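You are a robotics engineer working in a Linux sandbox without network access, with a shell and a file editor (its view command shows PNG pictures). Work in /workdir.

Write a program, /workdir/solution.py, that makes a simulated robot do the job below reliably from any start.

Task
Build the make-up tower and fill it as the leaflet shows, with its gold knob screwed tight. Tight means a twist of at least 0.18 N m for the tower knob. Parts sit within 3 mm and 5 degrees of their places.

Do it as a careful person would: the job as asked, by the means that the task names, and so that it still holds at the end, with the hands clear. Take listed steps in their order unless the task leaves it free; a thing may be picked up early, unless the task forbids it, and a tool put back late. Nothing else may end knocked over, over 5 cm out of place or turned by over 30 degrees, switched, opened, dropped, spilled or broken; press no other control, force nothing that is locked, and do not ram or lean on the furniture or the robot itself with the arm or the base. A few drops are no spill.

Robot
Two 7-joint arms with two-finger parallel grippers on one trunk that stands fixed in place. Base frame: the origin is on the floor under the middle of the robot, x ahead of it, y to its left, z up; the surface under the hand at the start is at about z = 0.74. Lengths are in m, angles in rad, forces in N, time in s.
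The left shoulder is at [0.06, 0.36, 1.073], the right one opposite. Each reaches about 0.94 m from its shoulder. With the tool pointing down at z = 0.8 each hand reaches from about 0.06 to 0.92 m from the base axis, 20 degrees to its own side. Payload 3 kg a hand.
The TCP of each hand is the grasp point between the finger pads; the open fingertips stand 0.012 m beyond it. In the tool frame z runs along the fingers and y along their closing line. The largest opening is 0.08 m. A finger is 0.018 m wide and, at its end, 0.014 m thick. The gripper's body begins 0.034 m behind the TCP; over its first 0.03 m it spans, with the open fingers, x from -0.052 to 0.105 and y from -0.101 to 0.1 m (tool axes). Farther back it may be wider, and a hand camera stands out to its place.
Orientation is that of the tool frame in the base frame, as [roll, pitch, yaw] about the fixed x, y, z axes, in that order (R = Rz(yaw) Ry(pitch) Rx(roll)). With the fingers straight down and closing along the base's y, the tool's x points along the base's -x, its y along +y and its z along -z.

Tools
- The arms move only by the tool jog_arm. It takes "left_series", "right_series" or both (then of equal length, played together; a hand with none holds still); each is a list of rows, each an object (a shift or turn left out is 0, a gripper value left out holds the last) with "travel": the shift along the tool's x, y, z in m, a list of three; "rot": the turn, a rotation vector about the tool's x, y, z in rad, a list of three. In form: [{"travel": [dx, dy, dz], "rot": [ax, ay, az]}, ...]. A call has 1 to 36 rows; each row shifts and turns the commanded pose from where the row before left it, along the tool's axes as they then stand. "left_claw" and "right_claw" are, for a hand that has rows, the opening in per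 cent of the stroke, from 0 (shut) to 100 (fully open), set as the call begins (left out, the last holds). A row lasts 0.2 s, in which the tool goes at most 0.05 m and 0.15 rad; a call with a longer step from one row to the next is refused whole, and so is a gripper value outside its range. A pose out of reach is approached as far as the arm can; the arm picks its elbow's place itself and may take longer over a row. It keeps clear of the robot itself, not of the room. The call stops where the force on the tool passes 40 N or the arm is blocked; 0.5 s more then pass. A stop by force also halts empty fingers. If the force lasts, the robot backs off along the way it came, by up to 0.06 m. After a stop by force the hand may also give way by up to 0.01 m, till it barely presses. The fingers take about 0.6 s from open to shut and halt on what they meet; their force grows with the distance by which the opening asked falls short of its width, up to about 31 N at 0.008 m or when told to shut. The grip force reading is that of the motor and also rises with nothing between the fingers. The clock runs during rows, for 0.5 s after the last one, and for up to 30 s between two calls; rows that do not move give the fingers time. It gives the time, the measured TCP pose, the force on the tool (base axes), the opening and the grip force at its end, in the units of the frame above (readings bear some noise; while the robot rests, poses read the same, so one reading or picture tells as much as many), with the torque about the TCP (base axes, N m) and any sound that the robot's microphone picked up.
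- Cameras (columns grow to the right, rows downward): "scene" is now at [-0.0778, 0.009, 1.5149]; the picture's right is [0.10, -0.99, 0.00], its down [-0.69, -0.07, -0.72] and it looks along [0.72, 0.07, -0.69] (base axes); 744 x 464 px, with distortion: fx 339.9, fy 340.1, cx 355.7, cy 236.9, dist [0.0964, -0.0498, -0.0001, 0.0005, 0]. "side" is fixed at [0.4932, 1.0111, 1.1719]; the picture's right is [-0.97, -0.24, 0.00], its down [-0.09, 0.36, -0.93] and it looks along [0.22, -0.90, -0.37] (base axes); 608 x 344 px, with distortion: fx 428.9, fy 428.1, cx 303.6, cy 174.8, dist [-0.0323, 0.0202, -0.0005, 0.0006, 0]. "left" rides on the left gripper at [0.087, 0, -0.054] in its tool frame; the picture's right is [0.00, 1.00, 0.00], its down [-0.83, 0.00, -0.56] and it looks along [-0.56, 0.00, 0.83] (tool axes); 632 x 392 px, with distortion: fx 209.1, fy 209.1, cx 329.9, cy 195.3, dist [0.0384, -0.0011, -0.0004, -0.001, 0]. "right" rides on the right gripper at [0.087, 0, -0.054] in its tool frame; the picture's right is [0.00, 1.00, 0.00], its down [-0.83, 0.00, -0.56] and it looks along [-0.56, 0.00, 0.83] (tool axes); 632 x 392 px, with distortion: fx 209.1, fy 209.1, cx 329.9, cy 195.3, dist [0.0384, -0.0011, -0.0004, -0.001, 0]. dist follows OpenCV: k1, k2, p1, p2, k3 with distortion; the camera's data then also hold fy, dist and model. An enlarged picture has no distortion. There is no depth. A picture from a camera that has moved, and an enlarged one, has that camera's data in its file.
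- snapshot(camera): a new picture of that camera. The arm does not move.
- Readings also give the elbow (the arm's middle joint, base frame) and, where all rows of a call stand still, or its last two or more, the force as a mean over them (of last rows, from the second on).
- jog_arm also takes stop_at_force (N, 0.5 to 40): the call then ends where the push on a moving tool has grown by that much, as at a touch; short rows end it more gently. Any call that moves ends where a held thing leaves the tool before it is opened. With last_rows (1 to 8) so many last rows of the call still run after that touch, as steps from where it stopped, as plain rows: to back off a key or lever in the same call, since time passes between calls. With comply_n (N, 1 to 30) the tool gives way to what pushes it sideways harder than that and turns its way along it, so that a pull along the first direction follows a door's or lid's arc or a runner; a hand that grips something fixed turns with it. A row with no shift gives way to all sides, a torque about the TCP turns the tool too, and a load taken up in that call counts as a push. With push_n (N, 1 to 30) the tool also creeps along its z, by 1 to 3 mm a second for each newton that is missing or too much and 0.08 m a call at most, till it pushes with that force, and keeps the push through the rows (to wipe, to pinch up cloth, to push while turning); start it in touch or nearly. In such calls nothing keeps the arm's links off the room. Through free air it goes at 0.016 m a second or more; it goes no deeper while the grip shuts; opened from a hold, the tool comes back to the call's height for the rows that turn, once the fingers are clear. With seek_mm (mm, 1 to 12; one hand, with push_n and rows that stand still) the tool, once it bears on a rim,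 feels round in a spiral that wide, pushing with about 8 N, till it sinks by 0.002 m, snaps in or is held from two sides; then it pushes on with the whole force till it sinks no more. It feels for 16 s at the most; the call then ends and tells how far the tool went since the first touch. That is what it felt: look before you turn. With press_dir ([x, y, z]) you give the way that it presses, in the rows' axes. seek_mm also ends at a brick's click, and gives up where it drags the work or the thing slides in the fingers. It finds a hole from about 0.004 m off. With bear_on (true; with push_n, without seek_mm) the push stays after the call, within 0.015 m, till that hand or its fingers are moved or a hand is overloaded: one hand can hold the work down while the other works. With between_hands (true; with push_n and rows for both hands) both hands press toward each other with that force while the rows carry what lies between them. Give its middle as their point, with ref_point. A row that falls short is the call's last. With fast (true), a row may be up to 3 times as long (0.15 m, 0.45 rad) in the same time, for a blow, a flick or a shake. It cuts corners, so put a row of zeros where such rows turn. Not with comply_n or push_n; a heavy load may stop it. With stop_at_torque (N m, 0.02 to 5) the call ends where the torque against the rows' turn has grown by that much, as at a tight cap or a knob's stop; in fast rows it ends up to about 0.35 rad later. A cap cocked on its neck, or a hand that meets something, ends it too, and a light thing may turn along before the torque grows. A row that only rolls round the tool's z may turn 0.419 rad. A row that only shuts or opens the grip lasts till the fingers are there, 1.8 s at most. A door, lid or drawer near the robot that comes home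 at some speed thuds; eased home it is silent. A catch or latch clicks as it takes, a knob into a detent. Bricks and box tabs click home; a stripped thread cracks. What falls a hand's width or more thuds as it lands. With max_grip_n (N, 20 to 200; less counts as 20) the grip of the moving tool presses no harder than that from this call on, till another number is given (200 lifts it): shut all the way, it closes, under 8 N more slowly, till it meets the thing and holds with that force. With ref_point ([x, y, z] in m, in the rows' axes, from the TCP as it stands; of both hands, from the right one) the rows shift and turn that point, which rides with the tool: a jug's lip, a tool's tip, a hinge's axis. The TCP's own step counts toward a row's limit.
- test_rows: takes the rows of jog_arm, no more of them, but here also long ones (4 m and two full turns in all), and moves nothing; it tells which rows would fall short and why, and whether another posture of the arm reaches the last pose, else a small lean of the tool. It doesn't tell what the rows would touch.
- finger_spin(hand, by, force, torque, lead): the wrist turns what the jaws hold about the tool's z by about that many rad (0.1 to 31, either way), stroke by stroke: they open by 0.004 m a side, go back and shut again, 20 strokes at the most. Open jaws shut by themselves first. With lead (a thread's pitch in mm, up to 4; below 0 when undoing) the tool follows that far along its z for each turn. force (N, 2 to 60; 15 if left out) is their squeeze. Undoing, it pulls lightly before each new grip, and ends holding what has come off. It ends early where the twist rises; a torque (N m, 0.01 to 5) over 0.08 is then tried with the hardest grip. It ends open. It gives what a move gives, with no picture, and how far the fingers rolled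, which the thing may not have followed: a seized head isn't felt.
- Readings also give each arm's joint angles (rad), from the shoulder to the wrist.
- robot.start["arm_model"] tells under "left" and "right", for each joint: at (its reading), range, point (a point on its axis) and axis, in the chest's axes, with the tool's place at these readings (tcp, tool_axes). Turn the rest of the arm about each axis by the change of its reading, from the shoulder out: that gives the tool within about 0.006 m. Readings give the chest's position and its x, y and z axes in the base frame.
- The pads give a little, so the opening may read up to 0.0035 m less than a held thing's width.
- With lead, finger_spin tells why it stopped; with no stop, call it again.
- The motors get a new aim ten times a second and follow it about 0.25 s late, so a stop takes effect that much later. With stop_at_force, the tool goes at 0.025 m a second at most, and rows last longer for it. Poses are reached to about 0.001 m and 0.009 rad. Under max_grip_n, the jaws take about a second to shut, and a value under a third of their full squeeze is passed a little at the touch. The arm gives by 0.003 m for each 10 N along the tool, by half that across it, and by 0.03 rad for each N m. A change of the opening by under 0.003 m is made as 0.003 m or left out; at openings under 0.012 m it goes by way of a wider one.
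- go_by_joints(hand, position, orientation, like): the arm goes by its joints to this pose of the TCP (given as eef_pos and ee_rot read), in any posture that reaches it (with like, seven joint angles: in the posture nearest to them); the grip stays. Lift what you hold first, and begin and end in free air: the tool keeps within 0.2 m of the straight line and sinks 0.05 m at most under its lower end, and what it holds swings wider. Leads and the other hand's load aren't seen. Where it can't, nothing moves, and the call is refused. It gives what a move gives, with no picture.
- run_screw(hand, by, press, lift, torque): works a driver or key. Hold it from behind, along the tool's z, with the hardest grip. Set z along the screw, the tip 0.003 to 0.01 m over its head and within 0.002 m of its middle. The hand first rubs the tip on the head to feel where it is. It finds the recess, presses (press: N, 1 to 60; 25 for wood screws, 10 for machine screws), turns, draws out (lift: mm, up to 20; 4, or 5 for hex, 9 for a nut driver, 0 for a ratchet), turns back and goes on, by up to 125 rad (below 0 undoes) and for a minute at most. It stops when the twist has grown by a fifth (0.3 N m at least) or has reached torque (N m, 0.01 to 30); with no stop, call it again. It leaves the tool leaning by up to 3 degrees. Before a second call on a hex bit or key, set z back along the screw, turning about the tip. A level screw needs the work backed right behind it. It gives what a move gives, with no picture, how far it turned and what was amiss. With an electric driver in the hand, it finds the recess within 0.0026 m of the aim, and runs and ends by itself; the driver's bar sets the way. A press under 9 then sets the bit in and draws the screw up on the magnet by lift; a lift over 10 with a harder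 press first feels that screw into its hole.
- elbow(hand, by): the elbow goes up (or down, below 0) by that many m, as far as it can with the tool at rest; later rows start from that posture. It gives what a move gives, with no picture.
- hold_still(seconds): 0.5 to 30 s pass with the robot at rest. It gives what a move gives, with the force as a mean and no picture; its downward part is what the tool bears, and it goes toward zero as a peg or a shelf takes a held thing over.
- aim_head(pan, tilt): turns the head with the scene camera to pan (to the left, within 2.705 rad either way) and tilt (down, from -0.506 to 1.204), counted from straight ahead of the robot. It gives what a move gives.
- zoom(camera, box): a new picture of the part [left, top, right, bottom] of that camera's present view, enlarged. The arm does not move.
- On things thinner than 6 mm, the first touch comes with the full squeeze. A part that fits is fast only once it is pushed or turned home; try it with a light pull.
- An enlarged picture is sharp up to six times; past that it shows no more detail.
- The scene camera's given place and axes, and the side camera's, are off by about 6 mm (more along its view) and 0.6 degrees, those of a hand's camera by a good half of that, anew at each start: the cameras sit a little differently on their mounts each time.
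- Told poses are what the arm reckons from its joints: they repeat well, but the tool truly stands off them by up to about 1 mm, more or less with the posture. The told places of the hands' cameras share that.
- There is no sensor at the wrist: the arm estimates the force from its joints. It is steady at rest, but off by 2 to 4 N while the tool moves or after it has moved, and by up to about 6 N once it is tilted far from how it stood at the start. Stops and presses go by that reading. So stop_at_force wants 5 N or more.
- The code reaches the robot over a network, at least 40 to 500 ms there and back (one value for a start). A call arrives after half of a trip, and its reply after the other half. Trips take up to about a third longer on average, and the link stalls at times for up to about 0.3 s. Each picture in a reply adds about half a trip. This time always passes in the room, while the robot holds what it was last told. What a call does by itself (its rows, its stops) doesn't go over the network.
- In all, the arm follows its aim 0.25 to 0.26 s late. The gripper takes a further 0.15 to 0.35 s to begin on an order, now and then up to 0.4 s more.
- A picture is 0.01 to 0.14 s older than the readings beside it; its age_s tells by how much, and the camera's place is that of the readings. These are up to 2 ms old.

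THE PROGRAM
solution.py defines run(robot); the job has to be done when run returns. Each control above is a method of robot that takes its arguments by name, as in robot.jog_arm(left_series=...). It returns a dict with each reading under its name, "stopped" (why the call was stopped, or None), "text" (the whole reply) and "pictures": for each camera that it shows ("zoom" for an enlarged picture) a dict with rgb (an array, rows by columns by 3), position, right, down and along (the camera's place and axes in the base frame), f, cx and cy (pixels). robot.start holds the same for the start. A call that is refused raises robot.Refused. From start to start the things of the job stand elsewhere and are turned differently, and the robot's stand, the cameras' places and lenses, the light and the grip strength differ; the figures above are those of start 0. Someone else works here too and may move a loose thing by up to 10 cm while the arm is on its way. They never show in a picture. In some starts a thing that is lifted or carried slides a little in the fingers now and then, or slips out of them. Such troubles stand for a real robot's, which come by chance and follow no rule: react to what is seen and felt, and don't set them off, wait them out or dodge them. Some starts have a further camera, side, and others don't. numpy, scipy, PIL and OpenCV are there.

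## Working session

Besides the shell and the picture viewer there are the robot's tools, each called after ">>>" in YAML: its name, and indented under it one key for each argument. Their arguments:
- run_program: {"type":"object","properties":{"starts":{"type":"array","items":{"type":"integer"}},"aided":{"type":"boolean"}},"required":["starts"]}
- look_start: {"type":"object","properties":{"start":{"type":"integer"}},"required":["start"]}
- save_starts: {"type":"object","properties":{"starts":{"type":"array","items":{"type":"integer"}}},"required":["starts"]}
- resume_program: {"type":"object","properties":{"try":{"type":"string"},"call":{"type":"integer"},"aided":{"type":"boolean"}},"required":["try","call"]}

Start 0 reads:
time: 0.0
left_eef_pos: [0.5129, 0.2628, 0.9956]
left_ee_rot: [3.141, 0.0, -3.142]
left_force: [0.0, 0.0, 0.0]
left_moment: [0.0, 0.0, 0.0]
left_finger_gap: 0.08
left_gripper_force: 0.2
left_joint angles: [0.117, -0.15, 0.093, 2.452, 0.019, 0.841, 0.197]
left_elbow: [0.0929, 0.348, 1.398]
right_eef_pos: [0.553, -0.2448, 1.0671]
right_ee_rot: [3.14, 0.0, 3.138]
right_force: [0.0, 0.0, 0.0]
right_moment: [0.0, 0.0, 0.0]
right_finger_gap: 0.08
right_gripper_force: 0.0
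right_joint angles: [0.127, -0.119, 0.098, 2.217, 0.014, 1.042, 0.222]
right_elbow: [0.1028, -0.3461, 1.396]
chest position: [0.0002, -0.0002, 1.0729]
chest axes: [[1.0, 0.0, 0.0], [0.0, 1.0, 0.0], [0.0, 0.0, 1.0]]
head pan, tilt: [0.103, 0.763]
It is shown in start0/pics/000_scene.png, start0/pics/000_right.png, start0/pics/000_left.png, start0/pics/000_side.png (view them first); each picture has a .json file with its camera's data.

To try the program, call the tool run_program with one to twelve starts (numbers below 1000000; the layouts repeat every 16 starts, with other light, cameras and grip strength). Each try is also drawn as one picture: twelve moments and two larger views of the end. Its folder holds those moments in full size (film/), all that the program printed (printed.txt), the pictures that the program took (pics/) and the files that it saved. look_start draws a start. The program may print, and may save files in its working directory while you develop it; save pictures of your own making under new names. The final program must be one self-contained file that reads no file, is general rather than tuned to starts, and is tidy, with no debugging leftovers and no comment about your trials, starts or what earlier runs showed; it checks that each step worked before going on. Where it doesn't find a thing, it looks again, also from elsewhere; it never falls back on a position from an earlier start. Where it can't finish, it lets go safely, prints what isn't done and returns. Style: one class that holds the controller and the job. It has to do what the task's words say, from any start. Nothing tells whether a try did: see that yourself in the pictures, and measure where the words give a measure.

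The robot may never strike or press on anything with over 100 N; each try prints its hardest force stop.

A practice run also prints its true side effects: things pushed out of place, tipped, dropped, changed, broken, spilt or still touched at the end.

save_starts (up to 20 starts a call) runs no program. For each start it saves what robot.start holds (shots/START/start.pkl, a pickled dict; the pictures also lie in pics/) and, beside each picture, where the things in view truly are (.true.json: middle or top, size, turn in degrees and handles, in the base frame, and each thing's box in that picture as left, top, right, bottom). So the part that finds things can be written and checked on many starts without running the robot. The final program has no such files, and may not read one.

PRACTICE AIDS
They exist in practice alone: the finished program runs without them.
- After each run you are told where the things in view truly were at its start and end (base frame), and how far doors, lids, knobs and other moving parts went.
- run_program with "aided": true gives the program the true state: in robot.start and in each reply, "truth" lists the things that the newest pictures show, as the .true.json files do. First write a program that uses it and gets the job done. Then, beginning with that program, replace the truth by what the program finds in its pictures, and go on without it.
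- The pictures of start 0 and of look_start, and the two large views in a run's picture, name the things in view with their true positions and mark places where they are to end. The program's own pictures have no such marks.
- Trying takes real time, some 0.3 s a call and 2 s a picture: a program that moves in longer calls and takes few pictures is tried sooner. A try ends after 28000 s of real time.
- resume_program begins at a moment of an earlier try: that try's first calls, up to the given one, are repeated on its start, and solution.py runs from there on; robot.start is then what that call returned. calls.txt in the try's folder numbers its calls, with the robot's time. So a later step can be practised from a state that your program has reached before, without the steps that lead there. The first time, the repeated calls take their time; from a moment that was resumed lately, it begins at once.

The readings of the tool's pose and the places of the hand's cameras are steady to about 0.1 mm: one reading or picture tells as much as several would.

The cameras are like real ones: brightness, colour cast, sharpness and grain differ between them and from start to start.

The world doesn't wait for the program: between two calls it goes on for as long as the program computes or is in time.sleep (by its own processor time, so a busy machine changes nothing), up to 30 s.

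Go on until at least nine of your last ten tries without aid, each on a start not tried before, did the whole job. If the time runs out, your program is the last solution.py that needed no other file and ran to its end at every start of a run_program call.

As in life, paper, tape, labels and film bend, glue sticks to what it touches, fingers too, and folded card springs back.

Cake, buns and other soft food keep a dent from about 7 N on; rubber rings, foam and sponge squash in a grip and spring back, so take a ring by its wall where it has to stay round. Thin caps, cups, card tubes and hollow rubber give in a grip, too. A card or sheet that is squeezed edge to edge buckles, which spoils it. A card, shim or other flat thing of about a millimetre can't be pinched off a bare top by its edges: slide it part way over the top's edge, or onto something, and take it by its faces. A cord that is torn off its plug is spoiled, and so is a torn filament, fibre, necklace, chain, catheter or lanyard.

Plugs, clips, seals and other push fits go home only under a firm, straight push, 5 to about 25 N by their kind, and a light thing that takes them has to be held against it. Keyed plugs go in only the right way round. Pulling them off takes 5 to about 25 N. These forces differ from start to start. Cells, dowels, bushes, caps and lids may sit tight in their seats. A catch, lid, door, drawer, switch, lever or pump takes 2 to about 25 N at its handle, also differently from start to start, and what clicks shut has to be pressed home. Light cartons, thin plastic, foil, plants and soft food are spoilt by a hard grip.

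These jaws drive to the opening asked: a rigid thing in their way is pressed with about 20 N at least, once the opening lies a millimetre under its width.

```bash
cd /workdir; ls -laR . | head -50; cat start0/pics/*.json; nproc; free -g; python3 -c "import cv2, scipy, numpy; print(cv2.__version__, scipy.__version__, numpy.__version__)"
```

```text
.:
total 16
drwxr-xr-x  4 agent agent 4096 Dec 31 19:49 .
drwxr-xr-x 22 root  root  4096 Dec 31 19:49 ..
drwxr-xr-x  2 agent agent 4096 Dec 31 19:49 pics
drwxr-xr-x  3 agent agent 4096 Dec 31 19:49 start0

./pics:
total 8
drwxr-xr-x 2 agent agent 4096 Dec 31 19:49 .
drwxr-xr-x 4 agent agent 4096 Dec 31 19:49 ..

./start0:
total 12
drwxr-xr-x 3 agent agent 4096 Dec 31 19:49 .
drwxr-xr-x 4 agent agent 4096 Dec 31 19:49 ..
drwxr-xr-x 2 agent agent 4096 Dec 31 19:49 pics

./start0/pics:
total 1524
drwxr-xr-x 2 agent agent   4096 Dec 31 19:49 .
drwxr-xr-x 3 agent agent   4096 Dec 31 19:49 ..
-rw-r--r-- 1 agent agent    275 Jan  1  1970 000_left.json
-rw-r--r-- 1 agent agent 357765 Jan  1  1970 000_left.png
-rw-r--r-- 1 agent agent    275 Jan  1  1970 000_right.json
-rw-r--r-- 1 agent agent 364459 Jan  1  1970 000_right.png
-rw-r--r-- 1 agent agent    276 Jan  1  1970 000_scene.json
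-rw-r--r-- 1 agent agent 462609 Jan  1  1970 000_scene.png
-rw-r--r-- 1 agent agent    278 Jan  1  1970 000_side.json
-rw-r--r-- 1 agent agent 348082 Jan  1  1970 000_side.png
{"position": [0.4269, 0.263, 1.0485], "right": [0.0014, 1.0, -0.0001], "down": [0.8272, -0.0011, 0.5619], "along": [0.5619, -0.0008, -0.8272], "f": 209.1, "cx": 329.9, "cy": 195.3, "fy": 209.1, "dist": [0.0384, -0.0011, -0.0004, -0.001, 0], "model": "radial", "age_s": 0.026}{"position": [0.4666, -0.2446, 1.1198], "right": [0.0046, 1.0, 0.0009], "down": [0.8266, -0.0042, 0.5628], "along": [0.5628, -0.0019, -0.8266], "f": 209.1, "cx": 329.9, "cy": 195.3, "fy": 209.1, "dist": [0.0384, -0.0011, -0.0004, -0.001, 0], "model": "radial", "age_s": 0.04}{"position": [-0.0778, 0.009, 1.5149], "right": [0.1032, -0.9947, 0.0], "down": [-0.6869, -0.0712, -0.7232], "along": [0.7194, 0.0746, -0.6906], "f": 339.9, "cx": 355.7, "cy": 236.9, "fy": 340.1, "dist": [0.0964, -0.0498, -0.0001, 0.0005, 0], "model": "radial", "age_s": 0.04}{"position": [0.4932, 1.0111, 1.1719], "right": [-0.9711, -0.2385, 0.0], "down": [-0.0875, 0.3563, -0.9303], "along": [0.2219, -0.9034, -0.3669], "f": 428.9, "cx": 303.6, "cy": 174.8, "fy": 428.1, "dist": [-0.0323, 0.0202, -0.0005, 0.0006, 0], "model": "radial", "age_s": 0.053}2
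               total        used        free      shared  buff/cache   available
Mem:               3           0           3           0           0           3
Swap:              0           0           0
4.12.0 1.16.1 2.3.5
```

View /workdir/start0/pics/000_scene.png

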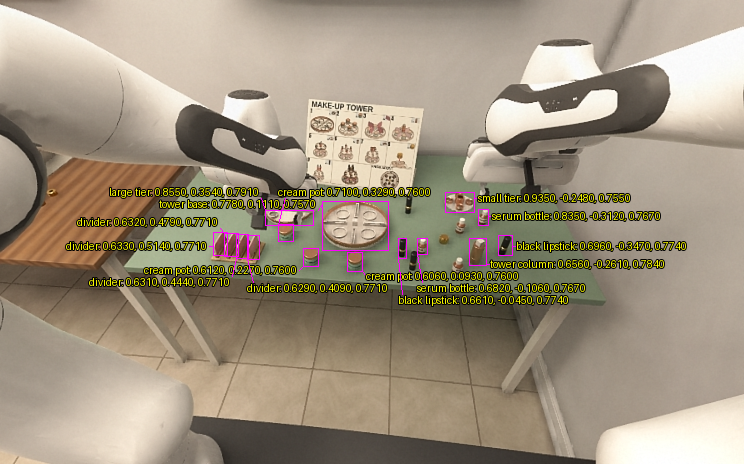

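View /workdir/start0/pics/000_right.png

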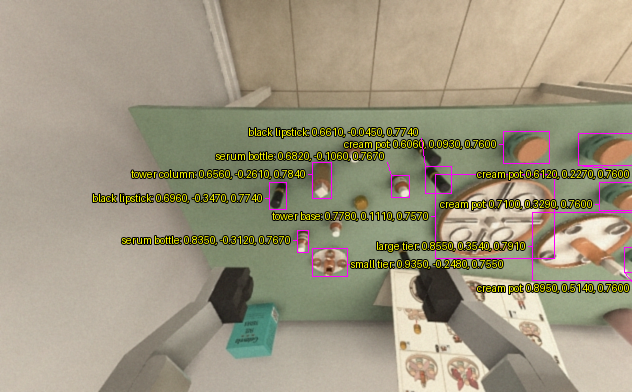

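View /workdir/start0/pics/000_left.png

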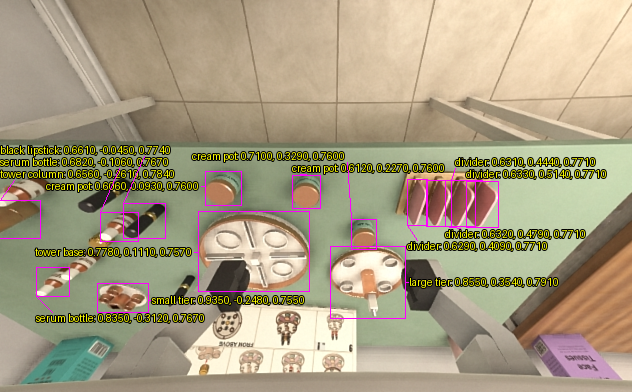

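View /workdir/start0/pics/000_side.png

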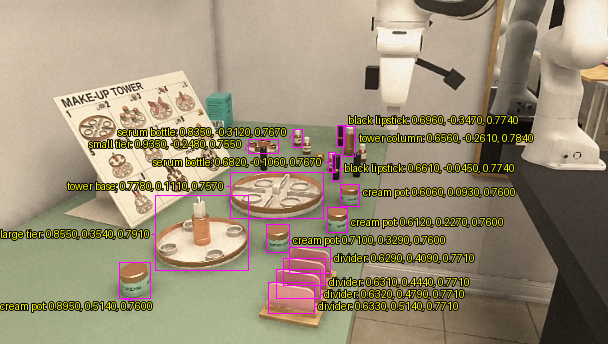

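>>> save_starts:
  starts: [0,1,2,3,4,5,6,7,8,9,10,11,12,13,14,15]

```text
shots/0: start.pkl, pics/000_scene.true.json, pics/000_right.true.json, pics/000_left.true.json, pics/000_side.true.json
shots/1: start.pkl, pics/000_scene.true.json, pics/000_right.true.json, pics/000_left.true.json, pics/000_side.true.json
shots/2: start.pkl, pics/000_scene.true.json, pics/000_right.true.json, pics/000_left.true.json, pics/000_side.true.json
shots/3: start.pkl, pics/000_scene.true.json, pics/000_right.true.json, pics/000_left.true.json, pics/000_side.true.json
shots/4: start.pkl, pics/000_scene.true.json, pics/000_right.true.json, pics/000_left.true.json, pics/000_side.true.json
shots/5: start.pkl, pics/000_scene.true.json, pics/000_right.true.json, pics/000_left.true.json, pics/000_side.true.json
shots/6: start.pkl, pics/000_scene.true.json, pics/000_right.true.json, pics/000_left.true.json, pics/000_side.true.json
shots/7: start.pkl, pics/000_scene.true.json, pics/000_right.true.json, pics/000_left.true.json, pics/000_side.true.json
shots/8: start.pkl, pics/000_scene.true.json, pics/000_right.true.json, pics/000_left.true.json, pics/000_side.true.json
shots/9: start.pkl, pics/000_scene.true.json, pics/000_right.true.json, pics/000_left.true.json, pics/000_side.true.json
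shots/10: start.pkl, pics/000_scene.true.json, pics/000_right.true.json, pics/000_left.true.json, pics/000_side.true.json
shots/11: start.pkl, pics/000_scene.true.json, pics/000_right.true.json, pics/000_left.true.json, pics/000_side.true.json
shots/12: start.pkl, pics/000_scene.true.json, pics/000_right.true.json, pics/000_left.true.json, pics/000_side.true.json
shots/13: start.pkl, pics/000_scene.true.json, pics/000_right.true.json, pics/000_left.true.json, pics/000_side.true.json
shots/14: start.pkl, pics/000_scene.true.json, pics/000_right.true.json, pics/000_left.true.json, pics/000_side.true.json
shots/15: start.pkl, pics/000_scene.true.json, pics/000_right.true.json, pics/000_left.true.json, pics/000_side.true.json
```

```bash
cd /workdir; cat > solution.py <<'EOF'
import numpy as np
from PIL import Image
def run(robot):
    s = robot.start
    for k,v in s.items():
        if k!='pictures': print(k, repr(v)[:3000])
    print([m for m in dir(robot) if not m.startswith('_')])
    r = robot.zoom(camera='scene', box=[300,92,424,190])
    print(r['text'])
    print({k:(v if k!='rgb' else v.shape) for k,v in r['pictures']['zoom'].items()})
    r = robot.zoom(camera='scene', box=[305,95,365,145])
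    r = robot.zoom(camera='scene', box=[360,95,424,145])
    r = robot.zoom(camera='scene', box=[300,135,365,195])
    r = robot.zoom(camera='scene', box=[360,135,424,195])
    r = robot.zoom(camera='scene', box=[310,190,400,260])
    r = robot.zoom(camera='side', box=[45,70,200,230])
    r = robot.zoom(camera='side', box=[140,160,340,320])
EOF
```

```text
(no output)
```

>>> run_program:
  starts: [0]
  aided: true

```text
start 0: the program ran to its end; ended at 2 s after 8 calls; force stops 0; side effects: none; picture: runs/002_start0/film.png
truly, at the start (base frame, m): tower base middle [0.778, 0.111, 0.757], turned -89.0 degrees; cream pot middle [0.895, 0.514, 0.76], turned 74.0 degrees; divider middle [0.633, 0.514, 0.771], turned -2.0 degrees; cream pot middle [0.612, 0.227, 0.76], turned -6.0 degrees; divider middle [0.632, 0.479, 0.771], turned -2.0 degrees; cream pot middle [0.606, 0.093, 0.76], turned -17.0 degrees; divider middle [0.631, 0.444, 0.771], turned -2.0 degrees; cream pot middle [0.71, 0.329, 0.76], turned -41.0 degrees; divider middle [0.629, 0.409, 0.771], turned -2.0 degrees; tower column middle [0.656, -0.261, 0.784], turned -144.0 degrees; large tier middle [0.855, 0.354, 0.791], turned -90.0 degrees; small tier middle [0.935, -0.248, 0.755], turned -4.0 degrees; serum bottle middle [0.835, -0.312, 0.767], turned -13.0 degrees; black lipstick middle [0.696, -0.347, 0.774], turned -21.0 degrees; serum bottle middle [0.682, -0.106, 0.767], turned 134.0 degrees; black lipstick middle [0.661, -0.045, 0.774], turned 106.0 degrees
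truly, at the end (base frame, m): tower base middle [0.778, 0.111, 0.757], turned -89.0 degrees; cream pot middle [0.895, 0.514, 0.76], turned 74.0 degrees; divider middle [0.633, 0.514, 0.771], turned -2.0 degrees; cream pot middle [0.612, 0.227, 0.76], turned -6.0 degrees; divider middle [0.632, 0.479, 0.771], turned -2.0 degrees; cream pot middle [0.606, 0.093, 0.76], turned -17.0 degrees; divider middle [0.631, 0.444, 0.771], turned -2.0 degrees; cream pot middle [0.71, 0.329, 0.76], turned -41.0 degrees; divider middle [0.629, 0.409, 0.771], turned -2.0 degrees; tower column middle [0.656, -0.261, 0.784], turned -144.0 degrees; large tier middle [0.855, 0.354, 0.791], turned -90.0 degrees; small tier middle [0.935, -0.248, 0.755], turned -4.0 degrees; serum bottle middle [0.835, -0.312, 0.767], turned -13.0 degrees; black lipstick middle [0.696, -0.347, 0.774], turned -21.0 degrees; serum bottle middle [0.682, -0.106, 0.767], turned 134.0 degrees; black lipstick middle [0.661, -0.045, 0.774], turned 106.0 degrees
': [0.74, 0.77]}, {'name': 'serum bottle', 'centre': [0.835, -0.312, 0.767], 'size': [0.027, 0.027, 0.054], 'yaw': -13.0, 'tilt': 0, 'foot_top_z': [0.74, 0.794]}, {'name': 'black lipstick', 'centre': [0.696, -0.347, 0.774], 'size': [0.02, 0.02, 0.068], 'yaw': -21.0, 'tilt': 0, 'foot_top_z': [0.74, 0.808]}, {'name': 'serum bottle', 'centre': [0.682, -0.106, 0.767], 'size': [0.027, 0.027, 0.054], 'yaw': 134.0, 'tilt': 0, 'foot_top_z': [0.74, 0.794]}, {'name': 'black lipstick', 'centre': [0.661, -0.045, 0.774], 'size': [0.02, 0.02, 0.068], 'yaw': 106.0, 'tilt': 0, 'foot_top_z': [0.74, 0.808]}]
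arm_model {'left': {'at': [0.11781, -0.15062, 0.0932, 2.45201, 0.01885, 0.84055, 0.19722], 'range': [[-2.86234, 2.86234], [-1.72788, 1.72788], [-2.86234, 2.86234], [0.10472, 3.03687], [-2.86234, 2.86234], [-0.57596, 3.12414], [-3.64774, 2.07694]], 'point': [[0.06, 0.36, 0.0], [0.06, 0.36, 0.0], [0.0129, 0.3656, 0.3124], [0.0926, 0.3484, 0.3247], [0.4267, 0.28, 0.1298], [0.4267, 0.28, 0.1298], [0.5129, 0.2628, 0.0227]], 'axis': [[0.0, 0.0, -1.0], [0.1175, 0.9931, 0.0], [0.1491, -0.0176, -0.9887], [0.2083, 0.978, 0.014], [-0.73, 0.146, 0.6677], [0.196, 0.9806, -0.0001], [0.0007, -0.0001, 1.0]], 'slides': [False, False, False, False, False, False, False], 'tcp': [0.5128, 0.2628, -0.0773], 'tool_axes': [[-1.0, 0.0002, 0.0007], [0.0002, 1.0, 0.0001], [-0.0007, 0.0001, -1.0]]}, 'right': {'at': [0.12811, -0.11816, 0.09826, 2.21692, 0.01466, 1.04161, 0.22183], 'range': [[-2.86234, 2.86234], [-1.72788, 1.72788], [-2.86234, 2.86234], [0.10472, 3.03687], [-2.86234, 2.86234], [-0.57596, 3.12414], [-3.64774, 2.07694]], 'point': [[0.06, -0.36, 0.0], [0.06, -0.36, 0.0], [0.0231, -0.3648, 0.3138], [0.1029, -0.3463, 0.3235], [0.4669, -0.2642, 0.2011], [0.4669, -0.2642, 0.2011], [0.5529, -0.245, 0.0941]], 'axis': [[0.0, 0.0, 1.0], [-0.1277, 0.9918, 0.0], [-0.1169, -0.0151, 0.993], [-0.2238, 0.9746, -0.0116], [0.8429, 0.1876, -0.5042], [-0.2166, 0.9763, 0.0012], [0.0003, 0.0013, -1.0]], 'slides': [False, False, False, False, False, False, False], 'tcp': [0.5529, -0.2449, -0.0059], 'tool_axes': [[-1.0, 0.0035, -0.0003], [0.0035, 1.0, 0.0013], [0.0003, 0.0013, -1.0]]}}
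['Refused', 'start']
4.81 times; it has an f, cx and cy of its own
{'position': array([-0.0778,  0.009 ,  1.5149]), 'right': array([ 0.1032, -0.9947,  0.    ]), 'down': array([-0.6869, -0.0712, -0.7232]), 'along': array([ 0.7194,  0.0746, -0.6906]), 'f': 1634.2, 'cx': 342.1, 'cy': 685.6, 'age_s': 0.046, 'rgb': (462, 744, 3)}
```

```bash
cd /workdir; ls -R runs/002_start0; cat runs/002_start0/printed.txt | cut -c1-3500; cat runs/002_start0/calls.txt; cat shots/0/pics/000_scene.true.json
```

```text
runs/002_start0:
calls.txt
film
film.png
pics
printed.txt
solution.py

runs/002_start0/film:
00_0s.png
01_0s.png
02_0s.png
03_0s.png
04_0s.png
05_0s.png
06_2s.png
07_2s.png
08_2s.png
09_2s.png
10_2s.png
11_2s.png

runs/002_start0/pics:
000_left.json
000_left.png
000_right.json
000_right.png
000_scene.json
000_scene.png
000_side.json
000_side.png
001_zoom.json
001_zoom.png
002_zoom.json
002_zoom.png
003_zoom.json
003_zoom.png
004_zoom.json
004_zoom.png
005_zoom.json
005_zoom.png
006_zoom.json
006_zoom.png
007_zoom.json
007_zoom.png
008_zoom.json
008_zoom.png
stopped None
text 'time: 0.0\nleft_eef_pos: [0.5129, 0.2628, 0.9956]\nleft_ee_rot: [3.141, 0.0, -3.142]\nleft_force: [0.0, 0.0, 0.0]\nleft_moment: [0.0, 0.0, 0.0]\nleft_finger_gap: 0.08\nleft_gripper_force: 0.2\nleft_joint angles: [0.117, -0.15, 0.093, 2.452, 0.019, 0.841, 0.197]\nleft_elbow: [0.0929, 0.348, 1.398]\nright_eef_pos: [0.553, -0.2448, 1.0671]\nright_ee_rot: [3.14, 0.0, 3.138]\nright_force: [0.0, 0.0, 0.0]\nright_moment: [0.0, 0.0, 0.0]\nright_finger_gap: 0.08\nright_gripper_force: 0.0\nright_joint angles: [0.127, -0.119, 0.098, 2.217, 0.014, 1.042, 0.222]\nright_elbow: [0.1028, -0.3461, 1.396]\nchest position: [0.0002, -0.0002, 1.0729]\nchest axes: [[1.0, 0.0, 0.0], [0.0, 1.0, 0.0], [0.0, 0.0, 1.0]]\nhead pan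, tilt: [0.103, 0.763]'
time 0.0
left_eef_pos [0.5129, 0.2628, 0.9956]
left_ee_rot [3.141, 0.0, -3.142]
left_force [0.0, 0.0, 0.0]
left_moment [0.0, 0.0, 0.0]
left_finger_gap 0.08
left_gripper_force 0.2
left_joint angles [0.117, -0.15, 0.093, 2.452, 0.019, 0.841, 0.197]
left_elbow [0.0929, 0.348, 1.398]
right_eef_pos [0.553, -0.2448, 1.0671]
right_ee_rot [3.14, 0.0, 3.138]
right_force [0.0, 0.0, 0.0]
right_moment [0.0, 0.0, 0.0]
right_finger_gap 0.08
right_gripper_force 0.0
right_joint angles [0.127, -0.119, 0.098, 2.217, 0.014, 1.042, 0.222]
right_elbow [0.1028, -0.3461, 1.396]
chest position [0.0002, -0.0002, 1.0729]
chest axes [[1.0, 0.0, 0.0], [0.0, 1.0, 0.0], [0.0, 0.0, 1.0]]
head pan, tilt [0.103, 0.763]
truth [{'name': 'tower base', 'centre': [0.778, 0.111, 0.757], 'size': [0.22, 0.22, 0.034], 'yaw': -89.0, 'tilt': 0, 'foot_top_z': [0.74, 0.774]}, {'name': 'cream pot', 'centre': [0.895, 0.514, 0.76], 'size': [0.043, 0.043, 0.04], 'yaw': 74.0, 'tilt': 0, 'foot_top_z': [0.74, 0.78]}, {'name': 'divider', 'centre': [0.633, 0.514, 0.771], 'size': [0.07, 0.004, 0.046], 'yaw': -2.0, 'tilt': 0, 'foot_top_z': [0.748, 0.794]}, {'name': 'cream pot', 'centre': [0.612, 0.227, 0.76], 'size': [0.043, 0.043, 0.04], 'yaw': -6.0, 'tilt': 0, 'foot_top_z': [0.74, 0.78]}, {'name': 'divider', 'centre': [0.632, 0.479, 0.771], 'size': [0.07, 0.004, 0.046], 'yaw': -2.0, 'tilt': 0, 'foot_top_z': [0.748, 0.794]}, {'name': 'cream pot', 'centre': [0.606, 0.093, 0.76], 'size': [0.043, 0.043, 0.04], 'yaw': -17.0, 'tilt': 0, 'foot_top_z': [0.74, 0.78]}, {'name': 'divider', 'centre': [0.631, 0.444, 0.771], 'size': [0.07, 0.004, 0.046], 'yaw': -2.0, 'tilt': 0, 'foot_top_z': [0.748, 0.794]}, {'name': 'cream pot', 'centre': [0.71, 0.329, 0.76], 'size': [0.043, 0.043, 0.04], 'yaw': -41.0, 'tilt': 0,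 'foot_top_z': [0.74, 0.78]}, {'name': 'divider', 'centre': [0.629, 0.409, 0.771], 'size': [0.07, 0.004, 0.046], 'yaw': -2.0, 'tilt': 0, 'foot_top_z': [0.748, 0.794]}, {'name': 'tower column', 'centre': [0.656, -0.261, 0.784], 'size': [0.032, 0.032, 0.088], 'yaw': -144.0, 'tilt': 0, 'foot_top_z': [0.74, 0.828]}, {'name': 'large tier', 'centre': [0.855, 0.354, 0.791], 'size': [0.176, 0.176, 0.103], 'yaw': -90.0, 'tilt': 0, 'foot_top_z': [0.74, 0.843]}, {'name': 'small tier', 'centre': [0.935, -0.248, 0.755], 'size': [0.098, 0.098, 0.03], 'yaw': -4.0, 'tilt': 0, 'foot_top_z': [0.74, 0.77]}, {'name': 'serum bottle', 'centre': [0.835, -0.312, 0.767], 'size': [0.027, 0.027, 0.054], 'yaw': -13.0, 'tilt': 0, 'foot_top_z': [0.74, 0.794]}, {'name': 'black lipstick', 'centre': [0.696, -0.347, 0.774], 'size': [0.02, 0.02, 0.068], 'yaw': -21.0, 'tilt': 0, 'foot_top_z': [0.74, 0.808]}, {'name': 'serum bottle', 'centre': [0.682, -0.106, 0.767], 'size': [0.027, 0.027, 0.054], 'yaw': 134.0, 'tilt': 0, 'foot_top_z': [0.74, 0.794]}, {'name': 'black lipstick', 'centre': [0.661, -0.045, 0.774], 'size': [0.02, 0.02, 0.068], 'yaw': 106.0, 'tilt': 0, 'foot_top_z': [0.74, 0.808]}]
arm_model {'left': {'at': [0.11781, -0.15062, 0.0932, 2.45201, 0.01885, 0.84055, 0.19722], 'range': [[-2.86234, 2.86234], [-1.72788, 1.72788], [-2.86234, 2.86234], [0.10472, 3.03687], [-2.86234, 2.86234], [-0.57596, 3.12414], [-3.64774, 2.07694]], 'point': [[0.06, 0.36, 0.0], [0.06, 0.36, 0.0], [0.0129, 0.3656, 0.3124], [0.0926, 0.3484, 0.3247], [0.4267, 0.28, 0.1298], [0.4267, 0.28, 0.1298], [0.5129, 0.2628, 0.0227]], 'axis': [[0.0, 0.0, -1.0], [0.1175, 0.9931, 0.0], [0.1491, -0.0176, -0.9887], [0.2083, 0.978, 0.014], [-0.73, 0.146, 0.6677], [0.196, 0.9806, -0.0001], [0.0007, -0.0001, 1.0]], 'slides': [False, False,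 False, False, False, False, False], 'tcp': [0.5128, 0.2628, -0.0773], 'tool_axes': [[-1.0, 0.0002, 0.0007], [0.0002, 1.0, 0.0001], [-0.0007, 0.0001, -1.0]]}, 'right': {'at': [0.12811, -0.11816, 0.09826, 2.21692, 0.01466, 1.04161, 0.22183], 'range': [[-2.86234, 2.86234], [-1.72788, 1.72788], [-2.86234, 2.86234], [0.10472, 3.03687], [-2.86234, 2.86234], [-0.57596, 3.12414], [-3.64774, 2.07694]], 'point': [[0.06, -0.36, 0.0], [0.06, -0.36, 0.0], [0.0231, -0.3648, 0.3138], [0.1029, -0.3463, 0.3235], [0.4669, -0.2642, 0.2011], [0.4669, -0.2642, 0.2011], [0.5529, -0.245, 0.0941]], 'axis': [[0.0, 0.0, 1.0], [-0.1277, 0.9918, 0.0], [-0.1169, -0.0151, 0.993], [-0.2238, 0.9746, -0.0116], [0.8429, 0.1876, -0.5042], [-0.2166, 0.9763, 0.0012], [0.0003, 0.0013, -1.0]], 'slides': [False, False, False, False, False, False, False], 'tcp': [0.5529, -0.2449, -0.0059], 'tool_axes': [[-1.0, 0.0035, -0.0003], [0.0035, 1.0, 0.0013], [0.0003, 0.0013, -1.0]]}}
['Refused', 'start']
4.81 times; it has an f, cx and cy of its own
{'position': array([-0.0778,  0.009 ,  1.5149]), 'right': array([ 0.1032, -0.9947,  0.    ]), 'down': array([-0.6869, -0.0712, -0.7232]), 'along': array([ 0.7194,  0.0746, -0.6906]), 'f': 1634.2, 'cx': 342.1, 'cy': 685.6, 'age_s': 0.046, 'rgb': (462, 744, 3)}
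1 0.1 s zoom
2 0.4 s zoom
3 0.7 s zoom
4 1.0 s zoom
5 1.3 s zoom
6 1.5 s zoom
7 1.8 s zoom
8 2.1 s zoom
{"time_s": 0.0, "things": [{"name": "tower base", "centre": [0.778, 0.111, 0.757], "size": [0.22, 0.22, 0.034], "yaw": -89.0, "tilt": 0, "foot_top_z": [0.74, 0.774], "box": [322, 201, 388, 250]}, {"name": "cream pot", "centre": [0.895, 0.514, 0.76], "size": [0.043, 0.043, 0.04], "yaw": 74.0, "tilt": 0, "foot_top_z": [0.74, 0.78]}, {"name": "divider", "centre": [0.633, 0.514, 0.771], "size": [0.07, 0.004, 0.046], "yaw": -2.0, "tilt": 0, "foot_top_z": [0.748, 0.794], "box": [213, 232, 227, 255]}, {"name": "cream pot", "centre": [0.612, 0.227, 0.76], "size": [0.043, 0.043, 0.04], "yaw": -6.0, "tilt": 0, "foot_top_z": [0.74, 0.78], "box": [303, 248, 318, 266]}, {"name": "divider", "centre": [0.632, 0.479, 0.771], "size": [0.07, 0.004, 0.046], "yaw": -2.0, "tilt": 0, "foot_top_z": [0.748, 0.794], "box": [224, 233, 238, 256]}, {"name": "cream pot", "centre": [0.606, 0.093, 0.76], "size": [0.043, 0.043, 0.04], "yaw": -17.0, "tilt": 0, "foot_top_z": [0.74, 0.78], "box": [347, 252, 362, 271]}, {"name": "divider", "centre": [0.631, 0.444, 0.771], "size": [0.07, 0.004, 0.046], "yaw": -2.0, "tilt": 0, "foot_top_z": [0.748, 0.794], "box": [236, 234, 248, 258]}, {"name": "cream pot", "centre": [0.71, 0.329, 0.76], "size": [0.043, 0.043, 0.04], "yaw": -41.0, "tilt": 0, "foot_top_z": [0.74, 0.78], "box": [278, 224, 293, 241]}, {"name": "divider", "centre": [0.629, 0.409, 0.771], "size": [0.07, 0.004, 0.046], "yaw": -2.0, "tilt": 0, "foot_top_z": [0.748, 0.794], "box": [247, 235, 259, 259]}, {"name": "tower column", "centre": [0.656, -0.261, 0.784], "size": [0.032, 0.032, 0.088], "yaw": -144.0, "tilt": 0, "foot_top_z": [0.74, 0.828], "box": [469, 238, 486, 265]}, {"name": "large tier",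 "centre": [0.855, 0.354, 0.791], "size": [0.176, 0.176, 0.103], "yaw": -90.0, "tilt": 0, "foot_top_z": [0.74, 0.843], "box": [265, 210, 313, 225]}, {"name": "small tier", "centre": [0.935, -0.248, 0.755], "size": [0.098, 0.098, 0.03], "yaw": -4.0, "tilt": 0, "foot_top_z": [0.74, 0.77], "box": [445, 192, 474, 212]}, {"name": "serum bottle", "centre": [0.835, -0.312, 0.767], "size": [0.027, 0.027, 0.054], "yaw": -13.0, "tilt": 0, "foot_top_z": [0.74, 0.794], "box": [478, 209, 488, 225]}, {"name": "black lipstick", "centre": [0.696, -0.347, 0.774], "size": [0.02, 0.02, 0.068], "yaw": -21.0, "tilt": 0, "foot_top_z": [0.74, 0.808], "box": [498, 235, 512, 255]}, {"name": "serum bottle", "centre": [0.682, -0.106, 0.767], "size": [0.027, 0.027, 0.054], "yaw": 134.0, "tilt": 0, "foot_top_z": [0.74, 0.794], "box": [417, 238, 427, 254]}, {"name": "black lipstick", "centre": [0.661, -0.045, 0.774], "size": [0.02, 0.02, 0.068], "yaw": 106.0, "tilt": 0, "foot_top_z": [0.74, 0.808], "box": [398, 238, 406, 258]}]}
```

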